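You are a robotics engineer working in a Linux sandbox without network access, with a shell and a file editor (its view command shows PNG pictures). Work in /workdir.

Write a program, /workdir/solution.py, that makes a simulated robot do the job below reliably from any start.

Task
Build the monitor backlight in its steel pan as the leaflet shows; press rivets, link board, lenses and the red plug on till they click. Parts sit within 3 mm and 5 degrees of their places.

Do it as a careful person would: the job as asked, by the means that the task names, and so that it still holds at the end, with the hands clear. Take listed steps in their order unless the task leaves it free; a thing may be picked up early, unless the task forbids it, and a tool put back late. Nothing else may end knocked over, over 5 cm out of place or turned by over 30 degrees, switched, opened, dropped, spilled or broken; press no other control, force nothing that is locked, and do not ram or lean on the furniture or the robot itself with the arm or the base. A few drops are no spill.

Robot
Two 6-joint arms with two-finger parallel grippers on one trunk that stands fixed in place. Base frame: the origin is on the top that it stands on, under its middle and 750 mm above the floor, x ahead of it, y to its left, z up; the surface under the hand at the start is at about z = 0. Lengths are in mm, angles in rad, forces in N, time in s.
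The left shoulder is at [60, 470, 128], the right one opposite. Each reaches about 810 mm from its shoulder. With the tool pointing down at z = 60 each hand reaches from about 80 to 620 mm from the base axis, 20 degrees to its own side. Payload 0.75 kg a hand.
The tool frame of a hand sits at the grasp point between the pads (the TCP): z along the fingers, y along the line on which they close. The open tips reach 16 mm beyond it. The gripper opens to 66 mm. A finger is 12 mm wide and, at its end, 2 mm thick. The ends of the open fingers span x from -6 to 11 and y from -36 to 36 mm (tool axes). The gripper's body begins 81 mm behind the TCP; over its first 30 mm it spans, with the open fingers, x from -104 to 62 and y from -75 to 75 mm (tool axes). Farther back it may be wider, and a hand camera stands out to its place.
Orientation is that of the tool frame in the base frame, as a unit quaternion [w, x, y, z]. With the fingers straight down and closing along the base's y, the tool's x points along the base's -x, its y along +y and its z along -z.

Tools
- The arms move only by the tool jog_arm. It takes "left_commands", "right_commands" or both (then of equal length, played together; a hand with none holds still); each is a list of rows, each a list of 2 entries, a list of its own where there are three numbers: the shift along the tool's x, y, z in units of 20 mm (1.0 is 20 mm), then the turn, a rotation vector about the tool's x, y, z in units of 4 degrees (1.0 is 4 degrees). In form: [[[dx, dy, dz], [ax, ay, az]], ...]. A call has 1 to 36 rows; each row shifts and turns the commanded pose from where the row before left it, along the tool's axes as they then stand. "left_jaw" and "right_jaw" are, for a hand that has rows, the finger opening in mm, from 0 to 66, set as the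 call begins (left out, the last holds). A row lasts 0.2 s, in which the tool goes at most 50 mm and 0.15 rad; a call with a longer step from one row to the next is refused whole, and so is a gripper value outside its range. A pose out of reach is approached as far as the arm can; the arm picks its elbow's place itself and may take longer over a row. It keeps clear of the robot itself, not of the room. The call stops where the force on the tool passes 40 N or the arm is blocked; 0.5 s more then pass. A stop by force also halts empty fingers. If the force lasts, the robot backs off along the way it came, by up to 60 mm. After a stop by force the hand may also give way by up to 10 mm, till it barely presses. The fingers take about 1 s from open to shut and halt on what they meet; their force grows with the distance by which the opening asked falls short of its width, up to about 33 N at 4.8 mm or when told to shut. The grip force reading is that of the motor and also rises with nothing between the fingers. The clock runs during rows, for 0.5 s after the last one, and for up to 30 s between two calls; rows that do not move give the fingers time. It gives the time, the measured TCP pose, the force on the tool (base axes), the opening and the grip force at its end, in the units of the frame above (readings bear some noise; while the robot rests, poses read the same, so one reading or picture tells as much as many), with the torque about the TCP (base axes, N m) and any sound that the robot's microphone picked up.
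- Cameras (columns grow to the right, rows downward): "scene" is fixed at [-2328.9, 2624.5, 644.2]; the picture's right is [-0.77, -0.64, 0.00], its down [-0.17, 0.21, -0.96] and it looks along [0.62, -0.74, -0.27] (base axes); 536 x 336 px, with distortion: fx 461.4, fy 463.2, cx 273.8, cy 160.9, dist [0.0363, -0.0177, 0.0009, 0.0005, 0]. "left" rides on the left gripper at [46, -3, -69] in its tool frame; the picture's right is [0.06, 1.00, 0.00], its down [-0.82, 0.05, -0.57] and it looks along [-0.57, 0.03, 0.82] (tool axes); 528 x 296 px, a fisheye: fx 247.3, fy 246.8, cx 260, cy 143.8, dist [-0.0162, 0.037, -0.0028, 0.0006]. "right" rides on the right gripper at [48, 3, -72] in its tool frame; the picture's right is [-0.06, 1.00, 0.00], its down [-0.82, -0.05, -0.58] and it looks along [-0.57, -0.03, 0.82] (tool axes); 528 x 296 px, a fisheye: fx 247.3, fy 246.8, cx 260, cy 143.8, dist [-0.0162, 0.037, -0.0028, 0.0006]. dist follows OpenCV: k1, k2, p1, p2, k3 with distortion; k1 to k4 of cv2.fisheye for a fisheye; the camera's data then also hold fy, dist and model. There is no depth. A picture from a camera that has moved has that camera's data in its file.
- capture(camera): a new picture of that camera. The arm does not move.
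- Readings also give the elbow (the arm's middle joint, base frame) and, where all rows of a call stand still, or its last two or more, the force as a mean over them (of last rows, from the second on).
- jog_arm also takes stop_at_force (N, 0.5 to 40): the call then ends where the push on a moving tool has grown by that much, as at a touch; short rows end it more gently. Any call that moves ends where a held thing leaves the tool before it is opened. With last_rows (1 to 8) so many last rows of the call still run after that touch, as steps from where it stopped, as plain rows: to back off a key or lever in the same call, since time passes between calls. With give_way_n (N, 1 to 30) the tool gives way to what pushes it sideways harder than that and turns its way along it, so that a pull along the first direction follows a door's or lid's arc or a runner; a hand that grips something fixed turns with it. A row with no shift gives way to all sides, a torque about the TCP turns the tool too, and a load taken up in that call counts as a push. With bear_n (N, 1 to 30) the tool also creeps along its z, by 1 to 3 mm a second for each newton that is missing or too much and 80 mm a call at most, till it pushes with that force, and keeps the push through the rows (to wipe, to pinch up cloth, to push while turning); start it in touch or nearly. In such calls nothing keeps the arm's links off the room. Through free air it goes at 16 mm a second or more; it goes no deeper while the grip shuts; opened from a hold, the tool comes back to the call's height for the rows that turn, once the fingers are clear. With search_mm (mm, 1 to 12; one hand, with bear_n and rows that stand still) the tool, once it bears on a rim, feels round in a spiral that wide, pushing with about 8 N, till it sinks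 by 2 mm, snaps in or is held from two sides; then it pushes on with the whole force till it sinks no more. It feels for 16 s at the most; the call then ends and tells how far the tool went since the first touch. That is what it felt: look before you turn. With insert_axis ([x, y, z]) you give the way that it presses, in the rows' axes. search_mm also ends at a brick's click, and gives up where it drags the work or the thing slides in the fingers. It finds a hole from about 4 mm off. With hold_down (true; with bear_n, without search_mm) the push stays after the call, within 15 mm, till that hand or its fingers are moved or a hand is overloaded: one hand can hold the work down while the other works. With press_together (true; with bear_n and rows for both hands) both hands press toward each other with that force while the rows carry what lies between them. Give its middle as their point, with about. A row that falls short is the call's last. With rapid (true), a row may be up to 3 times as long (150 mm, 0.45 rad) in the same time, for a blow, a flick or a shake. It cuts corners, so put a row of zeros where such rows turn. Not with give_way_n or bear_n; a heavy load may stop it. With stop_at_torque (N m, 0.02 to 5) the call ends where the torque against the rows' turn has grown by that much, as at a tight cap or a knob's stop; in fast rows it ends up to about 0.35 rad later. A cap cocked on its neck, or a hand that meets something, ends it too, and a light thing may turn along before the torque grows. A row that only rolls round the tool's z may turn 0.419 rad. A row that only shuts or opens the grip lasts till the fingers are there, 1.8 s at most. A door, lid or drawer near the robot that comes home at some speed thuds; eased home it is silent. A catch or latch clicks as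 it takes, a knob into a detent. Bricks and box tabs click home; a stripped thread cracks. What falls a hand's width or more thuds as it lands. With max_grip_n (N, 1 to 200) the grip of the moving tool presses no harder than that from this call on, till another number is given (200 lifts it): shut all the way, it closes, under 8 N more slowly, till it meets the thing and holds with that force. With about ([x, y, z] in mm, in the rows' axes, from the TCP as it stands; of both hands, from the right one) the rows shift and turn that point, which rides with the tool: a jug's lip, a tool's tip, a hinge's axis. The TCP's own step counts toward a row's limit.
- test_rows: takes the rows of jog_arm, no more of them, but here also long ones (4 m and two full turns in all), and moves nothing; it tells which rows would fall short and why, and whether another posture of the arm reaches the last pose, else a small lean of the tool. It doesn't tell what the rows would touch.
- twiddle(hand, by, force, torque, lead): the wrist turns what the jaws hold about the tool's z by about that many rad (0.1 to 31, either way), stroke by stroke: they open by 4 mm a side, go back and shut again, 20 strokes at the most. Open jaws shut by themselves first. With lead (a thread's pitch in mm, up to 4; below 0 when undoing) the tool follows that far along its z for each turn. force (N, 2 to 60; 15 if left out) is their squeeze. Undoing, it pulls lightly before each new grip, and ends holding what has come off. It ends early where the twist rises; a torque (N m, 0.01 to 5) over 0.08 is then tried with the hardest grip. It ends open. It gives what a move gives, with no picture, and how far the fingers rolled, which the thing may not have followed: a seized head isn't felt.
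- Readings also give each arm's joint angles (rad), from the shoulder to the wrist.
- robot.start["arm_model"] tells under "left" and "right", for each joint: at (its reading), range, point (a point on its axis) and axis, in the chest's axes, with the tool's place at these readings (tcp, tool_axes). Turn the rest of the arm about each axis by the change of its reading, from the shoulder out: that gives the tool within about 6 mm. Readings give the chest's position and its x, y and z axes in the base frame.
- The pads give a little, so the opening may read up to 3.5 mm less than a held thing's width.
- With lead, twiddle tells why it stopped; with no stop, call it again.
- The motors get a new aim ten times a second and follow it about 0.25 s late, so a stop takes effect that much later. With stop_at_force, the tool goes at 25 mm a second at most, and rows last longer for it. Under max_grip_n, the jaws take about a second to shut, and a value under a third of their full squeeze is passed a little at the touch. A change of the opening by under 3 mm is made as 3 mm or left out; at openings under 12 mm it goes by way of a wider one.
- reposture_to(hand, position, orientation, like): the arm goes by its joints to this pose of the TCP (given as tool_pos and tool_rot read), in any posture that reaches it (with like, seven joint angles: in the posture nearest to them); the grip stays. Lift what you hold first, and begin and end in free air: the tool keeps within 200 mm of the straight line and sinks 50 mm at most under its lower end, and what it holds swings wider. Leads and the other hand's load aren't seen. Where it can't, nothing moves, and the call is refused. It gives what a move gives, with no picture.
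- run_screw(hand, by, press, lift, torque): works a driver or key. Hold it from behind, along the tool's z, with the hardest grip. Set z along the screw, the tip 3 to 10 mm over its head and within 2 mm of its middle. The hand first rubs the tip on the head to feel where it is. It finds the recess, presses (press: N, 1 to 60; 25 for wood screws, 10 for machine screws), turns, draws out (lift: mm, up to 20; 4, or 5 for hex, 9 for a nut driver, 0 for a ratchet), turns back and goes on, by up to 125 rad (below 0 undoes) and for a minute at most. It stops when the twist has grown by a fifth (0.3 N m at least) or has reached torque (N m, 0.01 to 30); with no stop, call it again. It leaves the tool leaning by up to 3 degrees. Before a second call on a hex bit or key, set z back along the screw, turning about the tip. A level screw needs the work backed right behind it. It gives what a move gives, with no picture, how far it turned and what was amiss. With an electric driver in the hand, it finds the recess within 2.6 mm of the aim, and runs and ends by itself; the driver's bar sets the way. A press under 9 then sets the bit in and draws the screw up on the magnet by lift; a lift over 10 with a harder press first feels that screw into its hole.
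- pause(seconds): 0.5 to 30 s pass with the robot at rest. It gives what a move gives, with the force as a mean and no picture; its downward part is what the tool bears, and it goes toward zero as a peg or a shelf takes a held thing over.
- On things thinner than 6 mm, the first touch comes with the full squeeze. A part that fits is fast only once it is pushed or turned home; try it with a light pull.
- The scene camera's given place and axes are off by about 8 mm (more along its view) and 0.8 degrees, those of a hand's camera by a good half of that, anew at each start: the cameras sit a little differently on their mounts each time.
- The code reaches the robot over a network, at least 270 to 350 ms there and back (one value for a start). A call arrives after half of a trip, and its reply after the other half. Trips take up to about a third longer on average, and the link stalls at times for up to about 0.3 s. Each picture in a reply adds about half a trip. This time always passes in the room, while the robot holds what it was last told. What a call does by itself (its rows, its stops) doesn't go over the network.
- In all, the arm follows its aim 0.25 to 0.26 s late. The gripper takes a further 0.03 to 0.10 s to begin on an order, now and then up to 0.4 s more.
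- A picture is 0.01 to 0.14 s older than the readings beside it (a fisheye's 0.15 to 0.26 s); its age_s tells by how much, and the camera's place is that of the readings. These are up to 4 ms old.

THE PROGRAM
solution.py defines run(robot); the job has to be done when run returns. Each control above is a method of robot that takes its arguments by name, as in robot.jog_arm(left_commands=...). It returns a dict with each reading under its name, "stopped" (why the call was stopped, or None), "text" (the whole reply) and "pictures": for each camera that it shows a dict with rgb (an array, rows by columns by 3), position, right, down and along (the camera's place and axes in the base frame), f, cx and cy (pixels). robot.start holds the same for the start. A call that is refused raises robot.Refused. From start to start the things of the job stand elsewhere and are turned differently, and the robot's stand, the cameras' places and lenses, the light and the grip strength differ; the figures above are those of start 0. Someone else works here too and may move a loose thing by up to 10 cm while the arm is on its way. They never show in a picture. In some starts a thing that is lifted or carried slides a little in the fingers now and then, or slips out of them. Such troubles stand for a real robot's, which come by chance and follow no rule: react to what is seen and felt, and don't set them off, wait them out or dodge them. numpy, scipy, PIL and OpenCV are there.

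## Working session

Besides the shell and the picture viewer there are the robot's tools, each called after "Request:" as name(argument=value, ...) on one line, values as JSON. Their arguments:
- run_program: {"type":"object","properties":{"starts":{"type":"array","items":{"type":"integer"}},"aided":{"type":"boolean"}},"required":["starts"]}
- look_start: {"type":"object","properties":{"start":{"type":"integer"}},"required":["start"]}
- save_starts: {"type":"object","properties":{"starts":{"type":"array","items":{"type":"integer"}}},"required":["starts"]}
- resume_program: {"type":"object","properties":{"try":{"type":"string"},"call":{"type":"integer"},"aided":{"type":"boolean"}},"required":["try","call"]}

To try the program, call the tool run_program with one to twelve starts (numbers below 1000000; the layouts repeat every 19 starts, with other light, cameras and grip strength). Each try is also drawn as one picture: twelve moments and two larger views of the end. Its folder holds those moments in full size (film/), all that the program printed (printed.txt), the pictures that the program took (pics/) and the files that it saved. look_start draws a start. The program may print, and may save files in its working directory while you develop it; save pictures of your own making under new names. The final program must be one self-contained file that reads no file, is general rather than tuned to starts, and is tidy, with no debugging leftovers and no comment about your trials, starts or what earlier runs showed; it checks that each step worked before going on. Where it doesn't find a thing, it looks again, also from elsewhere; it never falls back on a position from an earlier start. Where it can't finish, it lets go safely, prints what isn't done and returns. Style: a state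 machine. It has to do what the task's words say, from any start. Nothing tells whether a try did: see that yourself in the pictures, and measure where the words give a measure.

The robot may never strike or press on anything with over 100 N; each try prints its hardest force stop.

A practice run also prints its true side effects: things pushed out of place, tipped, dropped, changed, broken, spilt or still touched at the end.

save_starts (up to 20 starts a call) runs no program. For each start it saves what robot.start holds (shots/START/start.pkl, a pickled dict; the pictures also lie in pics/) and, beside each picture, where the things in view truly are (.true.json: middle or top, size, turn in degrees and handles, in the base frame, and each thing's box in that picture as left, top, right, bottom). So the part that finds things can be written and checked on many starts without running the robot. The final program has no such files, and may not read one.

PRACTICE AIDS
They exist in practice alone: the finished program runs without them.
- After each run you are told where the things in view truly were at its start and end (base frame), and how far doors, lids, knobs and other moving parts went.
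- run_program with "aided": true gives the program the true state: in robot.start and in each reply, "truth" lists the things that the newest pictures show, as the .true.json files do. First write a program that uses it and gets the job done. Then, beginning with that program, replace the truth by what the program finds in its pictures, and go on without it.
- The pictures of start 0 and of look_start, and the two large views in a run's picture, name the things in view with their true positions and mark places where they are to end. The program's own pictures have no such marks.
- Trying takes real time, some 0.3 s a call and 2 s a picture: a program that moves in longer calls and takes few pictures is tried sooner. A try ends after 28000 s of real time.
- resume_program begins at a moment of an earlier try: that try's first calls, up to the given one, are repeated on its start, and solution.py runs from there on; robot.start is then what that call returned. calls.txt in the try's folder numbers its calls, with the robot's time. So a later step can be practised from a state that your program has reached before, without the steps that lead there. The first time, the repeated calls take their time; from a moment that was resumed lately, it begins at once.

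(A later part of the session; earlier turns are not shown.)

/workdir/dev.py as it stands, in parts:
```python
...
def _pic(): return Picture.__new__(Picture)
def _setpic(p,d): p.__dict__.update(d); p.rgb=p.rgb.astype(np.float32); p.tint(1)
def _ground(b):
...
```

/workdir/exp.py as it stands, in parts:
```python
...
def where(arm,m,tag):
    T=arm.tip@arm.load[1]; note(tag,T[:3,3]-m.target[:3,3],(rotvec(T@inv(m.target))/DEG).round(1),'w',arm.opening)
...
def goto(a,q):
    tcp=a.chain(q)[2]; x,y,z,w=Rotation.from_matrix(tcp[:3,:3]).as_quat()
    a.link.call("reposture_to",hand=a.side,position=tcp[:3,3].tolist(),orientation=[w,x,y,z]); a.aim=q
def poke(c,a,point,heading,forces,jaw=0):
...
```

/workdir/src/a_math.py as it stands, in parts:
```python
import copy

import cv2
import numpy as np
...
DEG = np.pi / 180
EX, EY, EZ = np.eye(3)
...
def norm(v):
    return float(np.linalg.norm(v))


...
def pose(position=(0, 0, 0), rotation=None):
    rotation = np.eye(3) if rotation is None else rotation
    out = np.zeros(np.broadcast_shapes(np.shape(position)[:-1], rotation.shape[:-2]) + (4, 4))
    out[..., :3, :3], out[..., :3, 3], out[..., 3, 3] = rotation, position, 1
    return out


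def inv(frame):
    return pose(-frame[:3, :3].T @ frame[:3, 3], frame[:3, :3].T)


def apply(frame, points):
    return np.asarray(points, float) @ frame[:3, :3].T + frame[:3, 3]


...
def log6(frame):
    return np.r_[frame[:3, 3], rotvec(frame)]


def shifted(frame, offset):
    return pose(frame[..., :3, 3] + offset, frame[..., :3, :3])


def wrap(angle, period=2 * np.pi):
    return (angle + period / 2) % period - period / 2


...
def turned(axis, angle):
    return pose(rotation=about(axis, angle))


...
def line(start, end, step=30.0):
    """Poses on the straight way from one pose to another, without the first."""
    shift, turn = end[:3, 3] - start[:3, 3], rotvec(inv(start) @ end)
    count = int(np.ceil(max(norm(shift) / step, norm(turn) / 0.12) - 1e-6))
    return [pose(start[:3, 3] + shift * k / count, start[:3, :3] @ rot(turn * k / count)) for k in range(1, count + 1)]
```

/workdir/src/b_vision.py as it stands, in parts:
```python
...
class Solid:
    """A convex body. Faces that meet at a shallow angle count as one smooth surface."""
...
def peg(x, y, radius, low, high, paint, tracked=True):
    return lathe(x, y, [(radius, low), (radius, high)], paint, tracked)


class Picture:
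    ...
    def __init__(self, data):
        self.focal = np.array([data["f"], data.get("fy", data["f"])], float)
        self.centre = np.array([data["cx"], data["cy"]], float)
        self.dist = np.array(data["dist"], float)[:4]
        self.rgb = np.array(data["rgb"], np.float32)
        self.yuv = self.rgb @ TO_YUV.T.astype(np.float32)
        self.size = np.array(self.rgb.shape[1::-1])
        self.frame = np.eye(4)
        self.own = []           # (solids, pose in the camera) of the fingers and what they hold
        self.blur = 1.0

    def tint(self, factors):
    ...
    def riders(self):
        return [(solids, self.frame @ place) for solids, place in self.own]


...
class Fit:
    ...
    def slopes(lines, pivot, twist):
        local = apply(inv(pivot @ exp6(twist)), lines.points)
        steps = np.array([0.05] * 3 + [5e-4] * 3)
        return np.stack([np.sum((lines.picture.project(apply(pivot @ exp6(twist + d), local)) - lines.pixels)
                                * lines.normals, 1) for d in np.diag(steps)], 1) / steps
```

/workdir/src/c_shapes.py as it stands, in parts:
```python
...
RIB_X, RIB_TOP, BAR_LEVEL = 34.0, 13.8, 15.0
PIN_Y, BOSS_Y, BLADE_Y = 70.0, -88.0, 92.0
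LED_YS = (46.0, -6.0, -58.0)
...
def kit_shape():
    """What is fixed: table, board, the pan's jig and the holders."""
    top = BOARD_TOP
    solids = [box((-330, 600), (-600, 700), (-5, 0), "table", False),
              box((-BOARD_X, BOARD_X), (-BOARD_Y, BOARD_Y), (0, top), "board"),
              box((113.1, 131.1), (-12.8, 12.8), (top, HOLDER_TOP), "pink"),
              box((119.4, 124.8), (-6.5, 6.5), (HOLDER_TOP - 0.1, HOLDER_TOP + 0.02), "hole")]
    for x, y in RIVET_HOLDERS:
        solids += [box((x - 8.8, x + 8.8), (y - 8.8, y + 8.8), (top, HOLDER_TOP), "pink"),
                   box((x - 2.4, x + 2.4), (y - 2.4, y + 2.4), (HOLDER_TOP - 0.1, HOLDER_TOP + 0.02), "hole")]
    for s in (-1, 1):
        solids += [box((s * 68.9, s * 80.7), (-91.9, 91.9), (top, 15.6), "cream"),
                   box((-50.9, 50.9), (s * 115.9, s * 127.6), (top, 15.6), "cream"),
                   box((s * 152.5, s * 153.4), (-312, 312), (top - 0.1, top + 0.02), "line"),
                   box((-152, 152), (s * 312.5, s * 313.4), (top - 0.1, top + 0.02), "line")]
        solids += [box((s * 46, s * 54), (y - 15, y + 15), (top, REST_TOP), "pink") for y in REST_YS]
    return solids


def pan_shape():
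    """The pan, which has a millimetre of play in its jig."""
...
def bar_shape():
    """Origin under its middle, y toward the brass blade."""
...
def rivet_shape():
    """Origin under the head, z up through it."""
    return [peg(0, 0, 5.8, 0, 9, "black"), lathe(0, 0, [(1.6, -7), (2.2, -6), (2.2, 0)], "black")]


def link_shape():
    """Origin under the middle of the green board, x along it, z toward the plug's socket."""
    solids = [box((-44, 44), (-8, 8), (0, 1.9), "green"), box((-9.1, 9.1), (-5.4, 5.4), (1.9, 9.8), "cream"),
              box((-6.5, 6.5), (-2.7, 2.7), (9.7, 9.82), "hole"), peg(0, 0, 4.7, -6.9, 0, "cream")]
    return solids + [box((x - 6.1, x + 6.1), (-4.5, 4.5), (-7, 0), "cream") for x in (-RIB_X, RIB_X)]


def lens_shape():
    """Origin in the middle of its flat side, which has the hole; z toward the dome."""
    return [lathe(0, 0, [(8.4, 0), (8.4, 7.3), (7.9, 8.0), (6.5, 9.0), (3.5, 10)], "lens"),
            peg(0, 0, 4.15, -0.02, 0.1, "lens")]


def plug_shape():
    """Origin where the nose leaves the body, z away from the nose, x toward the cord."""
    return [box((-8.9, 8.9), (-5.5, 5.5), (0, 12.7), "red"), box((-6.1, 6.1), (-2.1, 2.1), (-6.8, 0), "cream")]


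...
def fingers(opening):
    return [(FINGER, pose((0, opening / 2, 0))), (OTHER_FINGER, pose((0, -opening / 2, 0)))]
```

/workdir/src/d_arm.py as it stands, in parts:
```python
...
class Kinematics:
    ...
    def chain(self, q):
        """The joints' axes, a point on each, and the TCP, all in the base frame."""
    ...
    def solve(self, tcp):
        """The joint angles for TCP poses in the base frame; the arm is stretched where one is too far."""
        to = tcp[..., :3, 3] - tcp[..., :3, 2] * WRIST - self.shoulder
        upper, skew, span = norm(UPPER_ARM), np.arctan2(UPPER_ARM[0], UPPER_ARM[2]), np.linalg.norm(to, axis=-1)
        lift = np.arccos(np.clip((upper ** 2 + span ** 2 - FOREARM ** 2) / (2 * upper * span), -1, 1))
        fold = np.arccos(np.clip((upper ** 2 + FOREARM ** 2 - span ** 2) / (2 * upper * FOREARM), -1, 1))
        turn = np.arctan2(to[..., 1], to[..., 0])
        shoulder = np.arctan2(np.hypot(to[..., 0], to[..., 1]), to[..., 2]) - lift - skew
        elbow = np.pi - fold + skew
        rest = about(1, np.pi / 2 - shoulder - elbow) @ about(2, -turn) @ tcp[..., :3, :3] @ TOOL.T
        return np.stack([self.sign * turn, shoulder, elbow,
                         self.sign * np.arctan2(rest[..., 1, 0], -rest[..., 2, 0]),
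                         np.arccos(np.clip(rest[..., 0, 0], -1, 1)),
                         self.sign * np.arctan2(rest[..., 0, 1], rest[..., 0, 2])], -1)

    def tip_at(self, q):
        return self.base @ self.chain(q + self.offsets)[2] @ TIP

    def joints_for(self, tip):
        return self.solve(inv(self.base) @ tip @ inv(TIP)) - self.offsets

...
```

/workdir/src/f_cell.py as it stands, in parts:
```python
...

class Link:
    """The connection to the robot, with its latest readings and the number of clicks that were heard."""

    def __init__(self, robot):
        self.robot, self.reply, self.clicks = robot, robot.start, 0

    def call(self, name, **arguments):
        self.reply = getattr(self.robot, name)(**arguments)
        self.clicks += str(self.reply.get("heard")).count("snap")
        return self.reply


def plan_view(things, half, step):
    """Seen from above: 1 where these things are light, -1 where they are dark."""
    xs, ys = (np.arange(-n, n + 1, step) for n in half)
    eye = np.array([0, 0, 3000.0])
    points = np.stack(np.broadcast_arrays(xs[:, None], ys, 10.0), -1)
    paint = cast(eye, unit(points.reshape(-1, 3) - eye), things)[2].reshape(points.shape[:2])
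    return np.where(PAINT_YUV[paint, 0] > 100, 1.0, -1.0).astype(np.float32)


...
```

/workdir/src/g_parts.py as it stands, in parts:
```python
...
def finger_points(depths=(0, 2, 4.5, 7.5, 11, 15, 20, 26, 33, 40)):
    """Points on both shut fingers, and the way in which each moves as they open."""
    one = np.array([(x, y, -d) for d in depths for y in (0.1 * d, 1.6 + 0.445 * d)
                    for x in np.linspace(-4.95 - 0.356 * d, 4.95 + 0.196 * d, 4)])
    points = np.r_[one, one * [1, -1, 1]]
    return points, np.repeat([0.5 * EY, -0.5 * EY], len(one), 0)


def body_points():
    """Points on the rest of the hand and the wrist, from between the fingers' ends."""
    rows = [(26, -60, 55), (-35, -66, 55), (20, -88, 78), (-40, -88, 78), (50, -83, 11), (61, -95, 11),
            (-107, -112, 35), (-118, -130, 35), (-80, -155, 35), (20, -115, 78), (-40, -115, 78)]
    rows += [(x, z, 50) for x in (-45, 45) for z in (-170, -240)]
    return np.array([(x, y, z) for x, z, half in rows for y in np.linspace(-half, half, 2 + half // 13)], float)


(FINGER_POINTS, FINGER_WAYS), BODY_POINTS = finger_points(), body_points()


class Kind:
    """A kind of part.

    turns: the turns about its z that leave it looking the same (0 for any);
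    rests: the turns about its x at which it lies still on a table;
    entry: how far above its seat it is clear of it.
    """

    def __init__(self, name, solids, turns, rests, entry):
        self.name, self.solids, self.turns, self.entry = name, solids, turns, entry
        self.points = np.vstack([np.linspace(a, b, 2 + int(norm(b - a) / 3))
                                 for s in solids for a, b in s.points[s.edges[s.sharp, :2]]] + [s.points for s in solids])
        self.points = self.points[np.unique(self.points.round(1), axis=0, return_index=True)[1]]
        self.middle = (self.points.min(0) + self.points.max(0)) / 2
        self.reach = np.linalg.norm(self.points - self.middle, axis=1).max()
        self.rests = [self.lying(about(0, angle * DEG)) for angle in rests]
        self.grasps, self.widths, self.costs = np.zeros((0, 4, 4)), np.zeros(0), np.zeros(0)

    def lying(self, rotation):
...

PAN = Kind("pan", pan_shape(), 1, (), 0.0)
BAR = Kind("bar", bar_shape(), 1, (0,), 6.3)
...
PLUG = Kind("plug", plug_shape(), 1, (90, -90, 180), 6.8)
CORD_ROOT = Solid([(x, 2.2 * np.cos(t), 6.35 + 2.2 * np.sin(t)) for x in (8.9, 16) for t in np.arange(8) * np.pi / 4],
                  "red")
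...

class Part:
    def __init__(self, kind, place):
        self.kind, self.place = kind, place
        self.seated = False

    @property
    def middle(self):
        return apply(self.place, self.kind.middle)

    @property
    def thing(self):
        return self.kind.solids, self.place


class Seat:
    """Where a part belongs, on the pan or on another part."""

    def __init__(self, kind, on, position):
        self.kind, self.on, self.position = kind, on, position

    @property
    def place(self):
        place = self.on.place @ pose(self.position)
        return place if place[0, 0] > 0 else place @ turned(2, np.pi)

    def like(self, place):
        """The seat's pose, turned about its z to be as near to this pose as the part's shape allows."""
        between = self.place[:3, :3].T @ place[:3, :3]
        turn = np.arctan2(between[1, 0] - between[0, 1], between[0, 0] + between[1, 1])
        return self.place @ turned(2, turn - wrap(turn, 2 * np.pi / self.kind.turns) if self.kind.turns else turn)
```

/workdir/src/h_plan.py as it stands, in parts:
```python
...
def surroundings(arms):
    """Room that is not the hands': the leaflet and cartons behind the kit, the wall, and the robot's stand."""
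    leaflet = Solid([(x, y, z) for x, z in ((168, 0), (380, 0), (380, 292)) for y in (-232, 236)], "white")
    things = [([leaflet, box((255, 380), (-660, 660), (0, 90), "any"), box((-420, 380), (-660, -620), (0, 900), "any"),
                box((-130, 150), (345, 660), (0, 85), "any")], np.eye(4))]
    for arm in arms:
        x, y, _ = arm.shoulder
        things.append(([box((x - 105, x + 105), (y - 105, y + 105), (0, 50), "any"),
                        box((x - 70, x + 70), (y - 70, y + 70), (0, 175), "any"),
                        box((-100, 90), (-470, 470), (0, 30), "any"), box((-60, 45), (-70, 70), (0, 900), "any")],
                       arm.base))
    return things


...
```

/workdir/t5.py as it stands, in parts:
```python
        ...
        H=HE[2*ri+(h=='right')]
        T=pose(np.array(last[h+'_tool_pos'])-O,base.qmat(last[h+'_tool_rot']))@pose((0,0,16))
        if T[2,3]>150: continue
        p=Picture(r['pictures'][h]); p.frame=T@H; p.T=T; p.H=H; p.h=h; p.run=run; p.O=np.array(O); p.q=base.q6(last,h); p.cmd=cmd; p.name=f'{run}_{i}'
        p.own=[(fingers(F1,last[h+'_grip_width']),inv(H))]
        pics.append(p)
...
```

View /workdir/v/a.png

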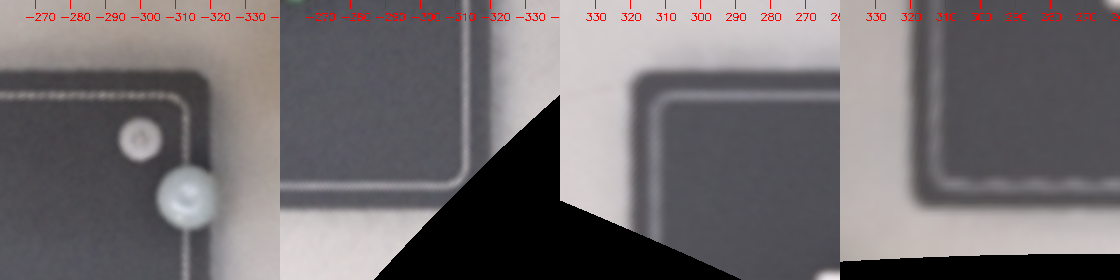

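```bash
cd /workdir; python3 - <<'EOF'
def sub(f,a,b,n=1):
    s=open(f).read(); assert s.count(a)>=1,(f,a); open(f,'w').write(s.replace(a,b,n))
sub('src/c_shapes.py','''(0, top), "board"),
''','''(0, top), "board"),
              peg(140, -300, 6, top - 0.1, top + 0.2, "line"),
''')
sub('src/b_vision.py','''        self.own = []           # (solids, pose in the camera) of the fingers and what they hold
''','''        self.own = []           # (solids, pose in the camera) of the fingers and what they hold
        self.hiding = []        # (solids, pose) of the other hand
''')
sub('src/b_vision.py','''for solids, place in self.own]
''','''for solids, place in self.own] + self.hiding
''')
sub('src/a_math.py','import copy\n','import copy\nfrom enum import Enum, auto\n')
sub('src/h_plan.py','for y in (-232, 236)]','for y in (-216, 236)]')
sub('dev.py',"def _setpic(p,d): p.__dict__.update(d);","def _setpic(p,d): p.hiding=[]; p.__dict__.update(d);")
EOF
cat > src/e_move.py <<'EOF'
from d_arm import *
# ---------------------------------------------------------------- one arm: moving

STIFFNESS = np.array([83.0, 260.0, 230.0, 45.0, 80.0, 10.4]) * 1000     # N mm per rad
SWING = np.array([7, 4, 5, 6, 6, 12]) / 1000        # the least that each joint turns on a precise approach
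STILL = [[0, 0, 0], [0, 0, 0]]


class Interrupted(Exception):
    """A move was stopped short, or a held part has left the fingers."""


class Link:
    """The connection to the robot, with its latest readings and the number of clicks that were heard."""

    def __init__(self, robot):
        self.robot, self.readings, self.clicks = robot, dict(robot.start), 0

    def call(self, name, **arguments):
        try:
            reply = getattr(self.robot, name)(**arguments)
        except self.robot.Refused as refusal:
            raise Interrupted(str(refusal)) from refusal
        self.readings.update({key: value for key, value in reply.items() if key.startswith(("left_", "right_"))})
        self.clicks += str(reply.get("heard")).count("snap")
        return reply


class Arm(Kinematics):
    """Moves the fingertips to poses in the kit's frame, leading each joint by what holds it back.

    A Kalman filter keeps track of that: six frictions, the weight that makes the arm sag, six wandering offsets.
    """

    def __init__(self, side, link):
        super().__init__(side)
        self.link = link
        self.aim = self.learnt_at = self.solve(self.tcp)
        self.drag = np.r_[3.2, 11.5, 9, 2, 3, 5, 8000, np.zeros(6)] / 1000
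        self.doubt = np.diag(np.r_[1.2, 2.5, 2.5, 1, 1.5, 1.5, 2500, np.full(6, 3)] / 1000) ** 2
        self.blur, self.colours = 1.0, np.ones(3)       # of its camera
        self.load, self.hold = None, np.eye(4)          # the part that it holds, and that part's pose in the fingers
        self.gripped = 0.0                              # the opening at which it took the part

    def reading(self, name):
        return self.link.readings[f"{self.side}_{name}"]

    @property
    def tcp(self):
        w, x, y, z = self.reading("tool_rot")
        return pose(self.reading("tool_pos"), Rotation.from_quat([x, y, z, w]).as_matrix())

    @property
    def joints(self):
        return self.solve(self.tcp)

    @property
    def tip(self):
        return self.tip_at(self.joints)

    @property
    def opening(self):
        return float(self.reading("grip_width"))

    @property
    def slipped(self):
        return self.load is not None and self.opening < self.gripped - 3

    def command(self, name, **arguments):
        reply = self.link.call(name, **arguments)
        if reply["stopped"] or "now the measured one" in reply["text"]:
            self.aim = self.joints
            raise Interrupted(reply["stopped"] or "out of reach")

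    def send(self, aims, speed=40.0, jaw=None, rest=0):
        """Plays joint aims as rows of tool steps, none of them longer than speed (mm)."""
        rows, reached, last = [], [], self.aim
        for aim in aims:
            count, excess = 0, 2
            while excess > 1:
                count = max(count + 1, int(count * excess))
                frames = [self.chain(q)[2] for q in np.linspace(last, aim, count + 1)]
                steps = np.array([log6(inv(a) @ b) for a, b in zip(frames, frames[1:])])
                excess = max(np.linalg.norm(steps[:, :3], axis=1).max() / speed,
                             np.linalg.norm(steps[:, 3:], axis=1).max() / 0.14, np.abs(aim - last).max() / count / 0.2)
            rows += [[(step[:3] / 20).tolist(), (step[3:] / (4 * DEG)).tolist()] for step in steps]
            reached += list(np.linspace(last, aim, count + 1)[1:])
            last = aim
        rows, reached = rows + [STILL] * rest, reached + [last] * rest
        options = {} if jaw is None else {f"{self.side}_jaw": float(np.clip(jaw, 0, 66))}
        for first in range(0, len(rows), 36):
            self.command("jog_arm", **{f"{self.side}_commands": rows[first:first + 36]}, **options)
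            self.aim = reached[first:first + 36][-1]
        if self.slipped:
            raise Interrupted("the fingers are empty")

    def anchor(self):
        """Makes the robot's aim the one that is kept here, from which rows let it drift."""
        tcp = self.chain(self.aim)[2]
        x, y, z, w = Rotation.from_matrix(tcp[:3, :3]).as_quat().tolist()
        self.command("reposture_to", hand=self.side, position=tcp[:3, 3].tolist(), orientation=[w, x, y, z],
                     like=list(self.reading("joint angles")))

    def leads(self, q, ways):
        """The matrix that turns the filter's state into each joint's lead; ways are 1, -1 or 0 for at rest."""
        hand = apply(self.tip_at(q), (0, 0, -95))
        return np.c_[np.diag(ways), self.slopes(q, hand)[2] / STIFFNESS, np.eye(6)]

    def scatter(self, q, shift, turn):
        """The covariance of the joints when the fingertips scatter by so many mm and rad."""
        back = np.linalg.pinv(self.slopes(q, self.tip_at(q)[:3, 3]))
        return back @ np.diag(np.repeat([shift, turn], 3) ** 2) @ back.T

    def follow(self, path, **options):
        """Goes through these joint angles."""
        last, aims = self.joints, []
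        for q in path:
            lead = self.leads(q, np.sign(q - last) * (np.abs(q - last) > 6e-4)) @ self.drag
            if not aims and np.abs(lead + last - self.aim).max() > 0.008:
                aims.append(self.aim + 0.8 * (lead + last - self.aim))
            aims.append(q + lead)
            last = q
        self.send(aims, **options)

    def rise(self, height, **options):
        """Moves the fingertips straight up."""
        self.follow(self.joints_for(np.array(line(self.tip, shifted(self.tip, height * EZ), 15))), **options)

    def lower(self, tip, clear=0.0, touching=False, jaw=None):
        """Comes slowly down to a pose, straight from clear above it, with every joint turning one way only."""
        end, near, top = self.joints_for(shifted(tip, np.outer((0, clear, clear + 6), EZ)))
        ways = np.where(end - top > -1e-3, 1, -1)
        top = near - ways * np.maximum((near - top) * ways, SWING)
        below = tip[2, 3] + clear - self.tip[2, 3]
        self.follow([self.joints_for(shifted(self.tip, below * EZ)), top] if below > 1 else [top], jaw=jaw)
        self.anchor()
        kept = np.exp(-np.abs(end - self.learnt_at).max() / 1.2)
        fade = np.r_[np.ones(7), np.full(6, kept)]
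        self.drag, self.doubt, self.learnt_at = self.drag * fade, self.doubt * np.outer(fade, fade), end
        self.doubt[7:, 7:] += (1.01 - kept ** 2) * self.scatter(end, 1.2, 0.003)
        leads = self.leads(end, ways)
        self.send([q + leads @ self.drag for q in (near, end)[:1 + (clear > 0)]], speed=4)
        free = self.slopes(end, tip[:3, 3])[:2 if touching else 6]
        noise = self.scatter(end, 0.35, 0.0023) + np.eye(6) * 0.0008 ** 2
        self.learn(free @ leads, free @ (self.aim - self.joints), free @ noise @ free.T)

    def learn(self, leads, seen, noise):
        miss, cover = seen - leads @ self.drag, leads @ self.doubt @ leads.T + noise
        cover = cover * max(1, miss @ np.linalg.solve(cover, miss) / 25)
        gain = self.doubt @ leads.T @ np.linalg.inv(cover)
        self.drag, self.doubt = self.drag + gain @ miss, self.doubt - gain @ leads @ self.doubt

    def bear(self, force, shifts=((0, 0, 0),)):
        """Pushes down with this force where the fingertips are, swaying by the shifts."""
        aims = []
        for shift in shifts:
            tip = shifted(self.tip, np.array(shift, float))
            q = self.joints_for(tip)
            aims.append(q + self.leads(q, np.zeros(6)) @ self.drag - force * self.slopes(q, tip[:3, 3])[2] / STIFFNESS)
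        self.send(aims, speed=10)

    def jaws(self, opening):
        self.send([], jaw=opening, rest=3)
EOF
python3 - <<'EOF'
s=open('/workdir/src/f_cell.py').read()
a=s.index('\nclass Link:'); b=s.index('\ndef plan_view')
s=s[:a]+s[b:]
open('/workdir/src/f_cell.py','w').write(s)
s=open('/workdir/src/g_parts.py').read()
s=s.replace('''    entry: how far above its seat it is clear of it.
    """

    def __init__(self, name, solids, turns, rests, entry):
        self.name, self.solids, self.turns, self.entry = name, solids, turns, entry
''','''    entry: how far above its seat it is clear of it; engaged: how far above it it stays till it is pressed;
    capture: by how much it may miss its seat and still slide in.
    """

    def __init__(self, name, solids, count, turns, rests, entry=0.0, engaged=0.0, capture=0.0):
        self.name, self.solids, self.count, self.turns = name, solids, count, turns
        self.entry, self.engaged, self.capture = entry, engaged, capture
''')
a=s.index('PAN = Kind('); b=s.index('CORD_ROOT =')
s=s[:a]+'''PAN = Kind("pan", pan_shape(), 1, 1, ())
BAR = Kind("light bar", bar_shape(), 2, 1, (0,), 6.3, 0.0, 0.8)
RIVET = Kind("rivet", rivet_shape(), 2, 0, (90, 180), 7.0, 3.7, 0.6)
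LINK = Kind("link board", link_shape(), 1, 2, (0, 63.4, 105), 5.6, 1.1, 1.0)
LENS = Kind("lens", lens_shape(), 6, 0, (0, 90, 180), 3.1, 1.2, 1.6)
PLUG = Kind("plug", plug_shape(), 1, 1, (90, -90, 180), 6.8, 3.8, 0.9)
'''+s[b:]
s=s.replace('''(FINGER_POINTS, FINGER_WAYS), BODY_POINTS = finger_points(), body_points()
''','''(FINGER_POINTS, FINGER_WAYS), BODY_POINTS = finger_points(), body_points()
BODY = [Solid(BODY_POINTS, "finger", False)]
HAND = Solid(np.r_[BODY_POINTS, FINGER_POINTS + FINGER_WAYS * 66], "finger", False)
''')
a=s.index('class Part:')
s=s[:a]+'''class Part:
    def __init__(self, kind, place, seated=False):
        self.kind, self.place, self.seated = kind, place, seated
        self.home = False           # it has clicked, or gave no further under a firm push at its seat's height
        self.shunned = []           # (hand, pose of the fingers) of the grasps that went wrong

    @property
    def middle(self):
        return apply(self.place, self.kind.middle)

    @property
    def thing(self):
        return self.kind.solids, self.place

    @property
    def in_pan(self):
        return bool(np.all(np.abs(apply(self.place, self.kind.points)[:, :2]) < (68, 115), 1).any())


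class Seat:
    """Where a part belongs, on the part in another seat."""

    def __init__(self, kind, on, position, part=None):
        self.kind, self.on, self.position, self.part = kind, on, position, part

    @property
    def place(self):
        place = self.on.part.place @ pose(self.position)
        return place if place[0, 0] > 0 else place @ turned(2, np.pi)

    @property
    def drawn(self):
        """Its pose if all that bears it sat exactly as drawn."""
        return self.on.drawn @ pose(self.position) if self.on else self.part.place

    def like(self, place):
        """The seat's pose, turned about its z to be as near to this pose as the part's shape allows."""
        between = self.place[:3, :3].T @ place[:3, :3]
        turn = np.arctan2(between[1, 0] - between[0, 1], between[0, 0] + between[1, 1])
        return self.place @ turned(2, turn - wrap(turn, 2 * np.pi / self.kind.turns) if self.kind.turns else turn)

    def holds(self, place):
        """Whether a part with this pose is in the seat, pressed home or not."""
        off = inv(self.like(place)) @ place
        corners = apply(off, self.kind.points) - self.kind.points
        return bool(np.linalg.norm(corners[:, :2], axis=1).max() < 2.6 and corners[:, 2].min() > -2.6
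                    and corners[:, 2].max() < max(self.kind.engaged + 1.7, 2.6))


def list_seats(pan):
    """The seats in the leaflet's order; of the lenses, those that are hardest to reach come first."""
    jig = Seat(PAN, None, (0, 0, 0), pan)
    bars = [Seat(BAR, jig, (x, 0, BAR_LEVEL)) for x in (RIB_X, -RIB_X)]
    link = Seat(LINK, jig, (0, BLADE_Y, 25))
    return (bars + [Seat(RIVET, bar, (0, BOSS_Y, 3)) for bar in bars] + [link]
            + [Seat(LENS, bar, (0, y, 3)) for y in LED_YS for bar in bars] + [Seat(PLUG, link, (0, 0, 9.8))])
'''
open('/workdir/src/g_parts.py','w').write(s)
EOF
```

```text
(no output)
```

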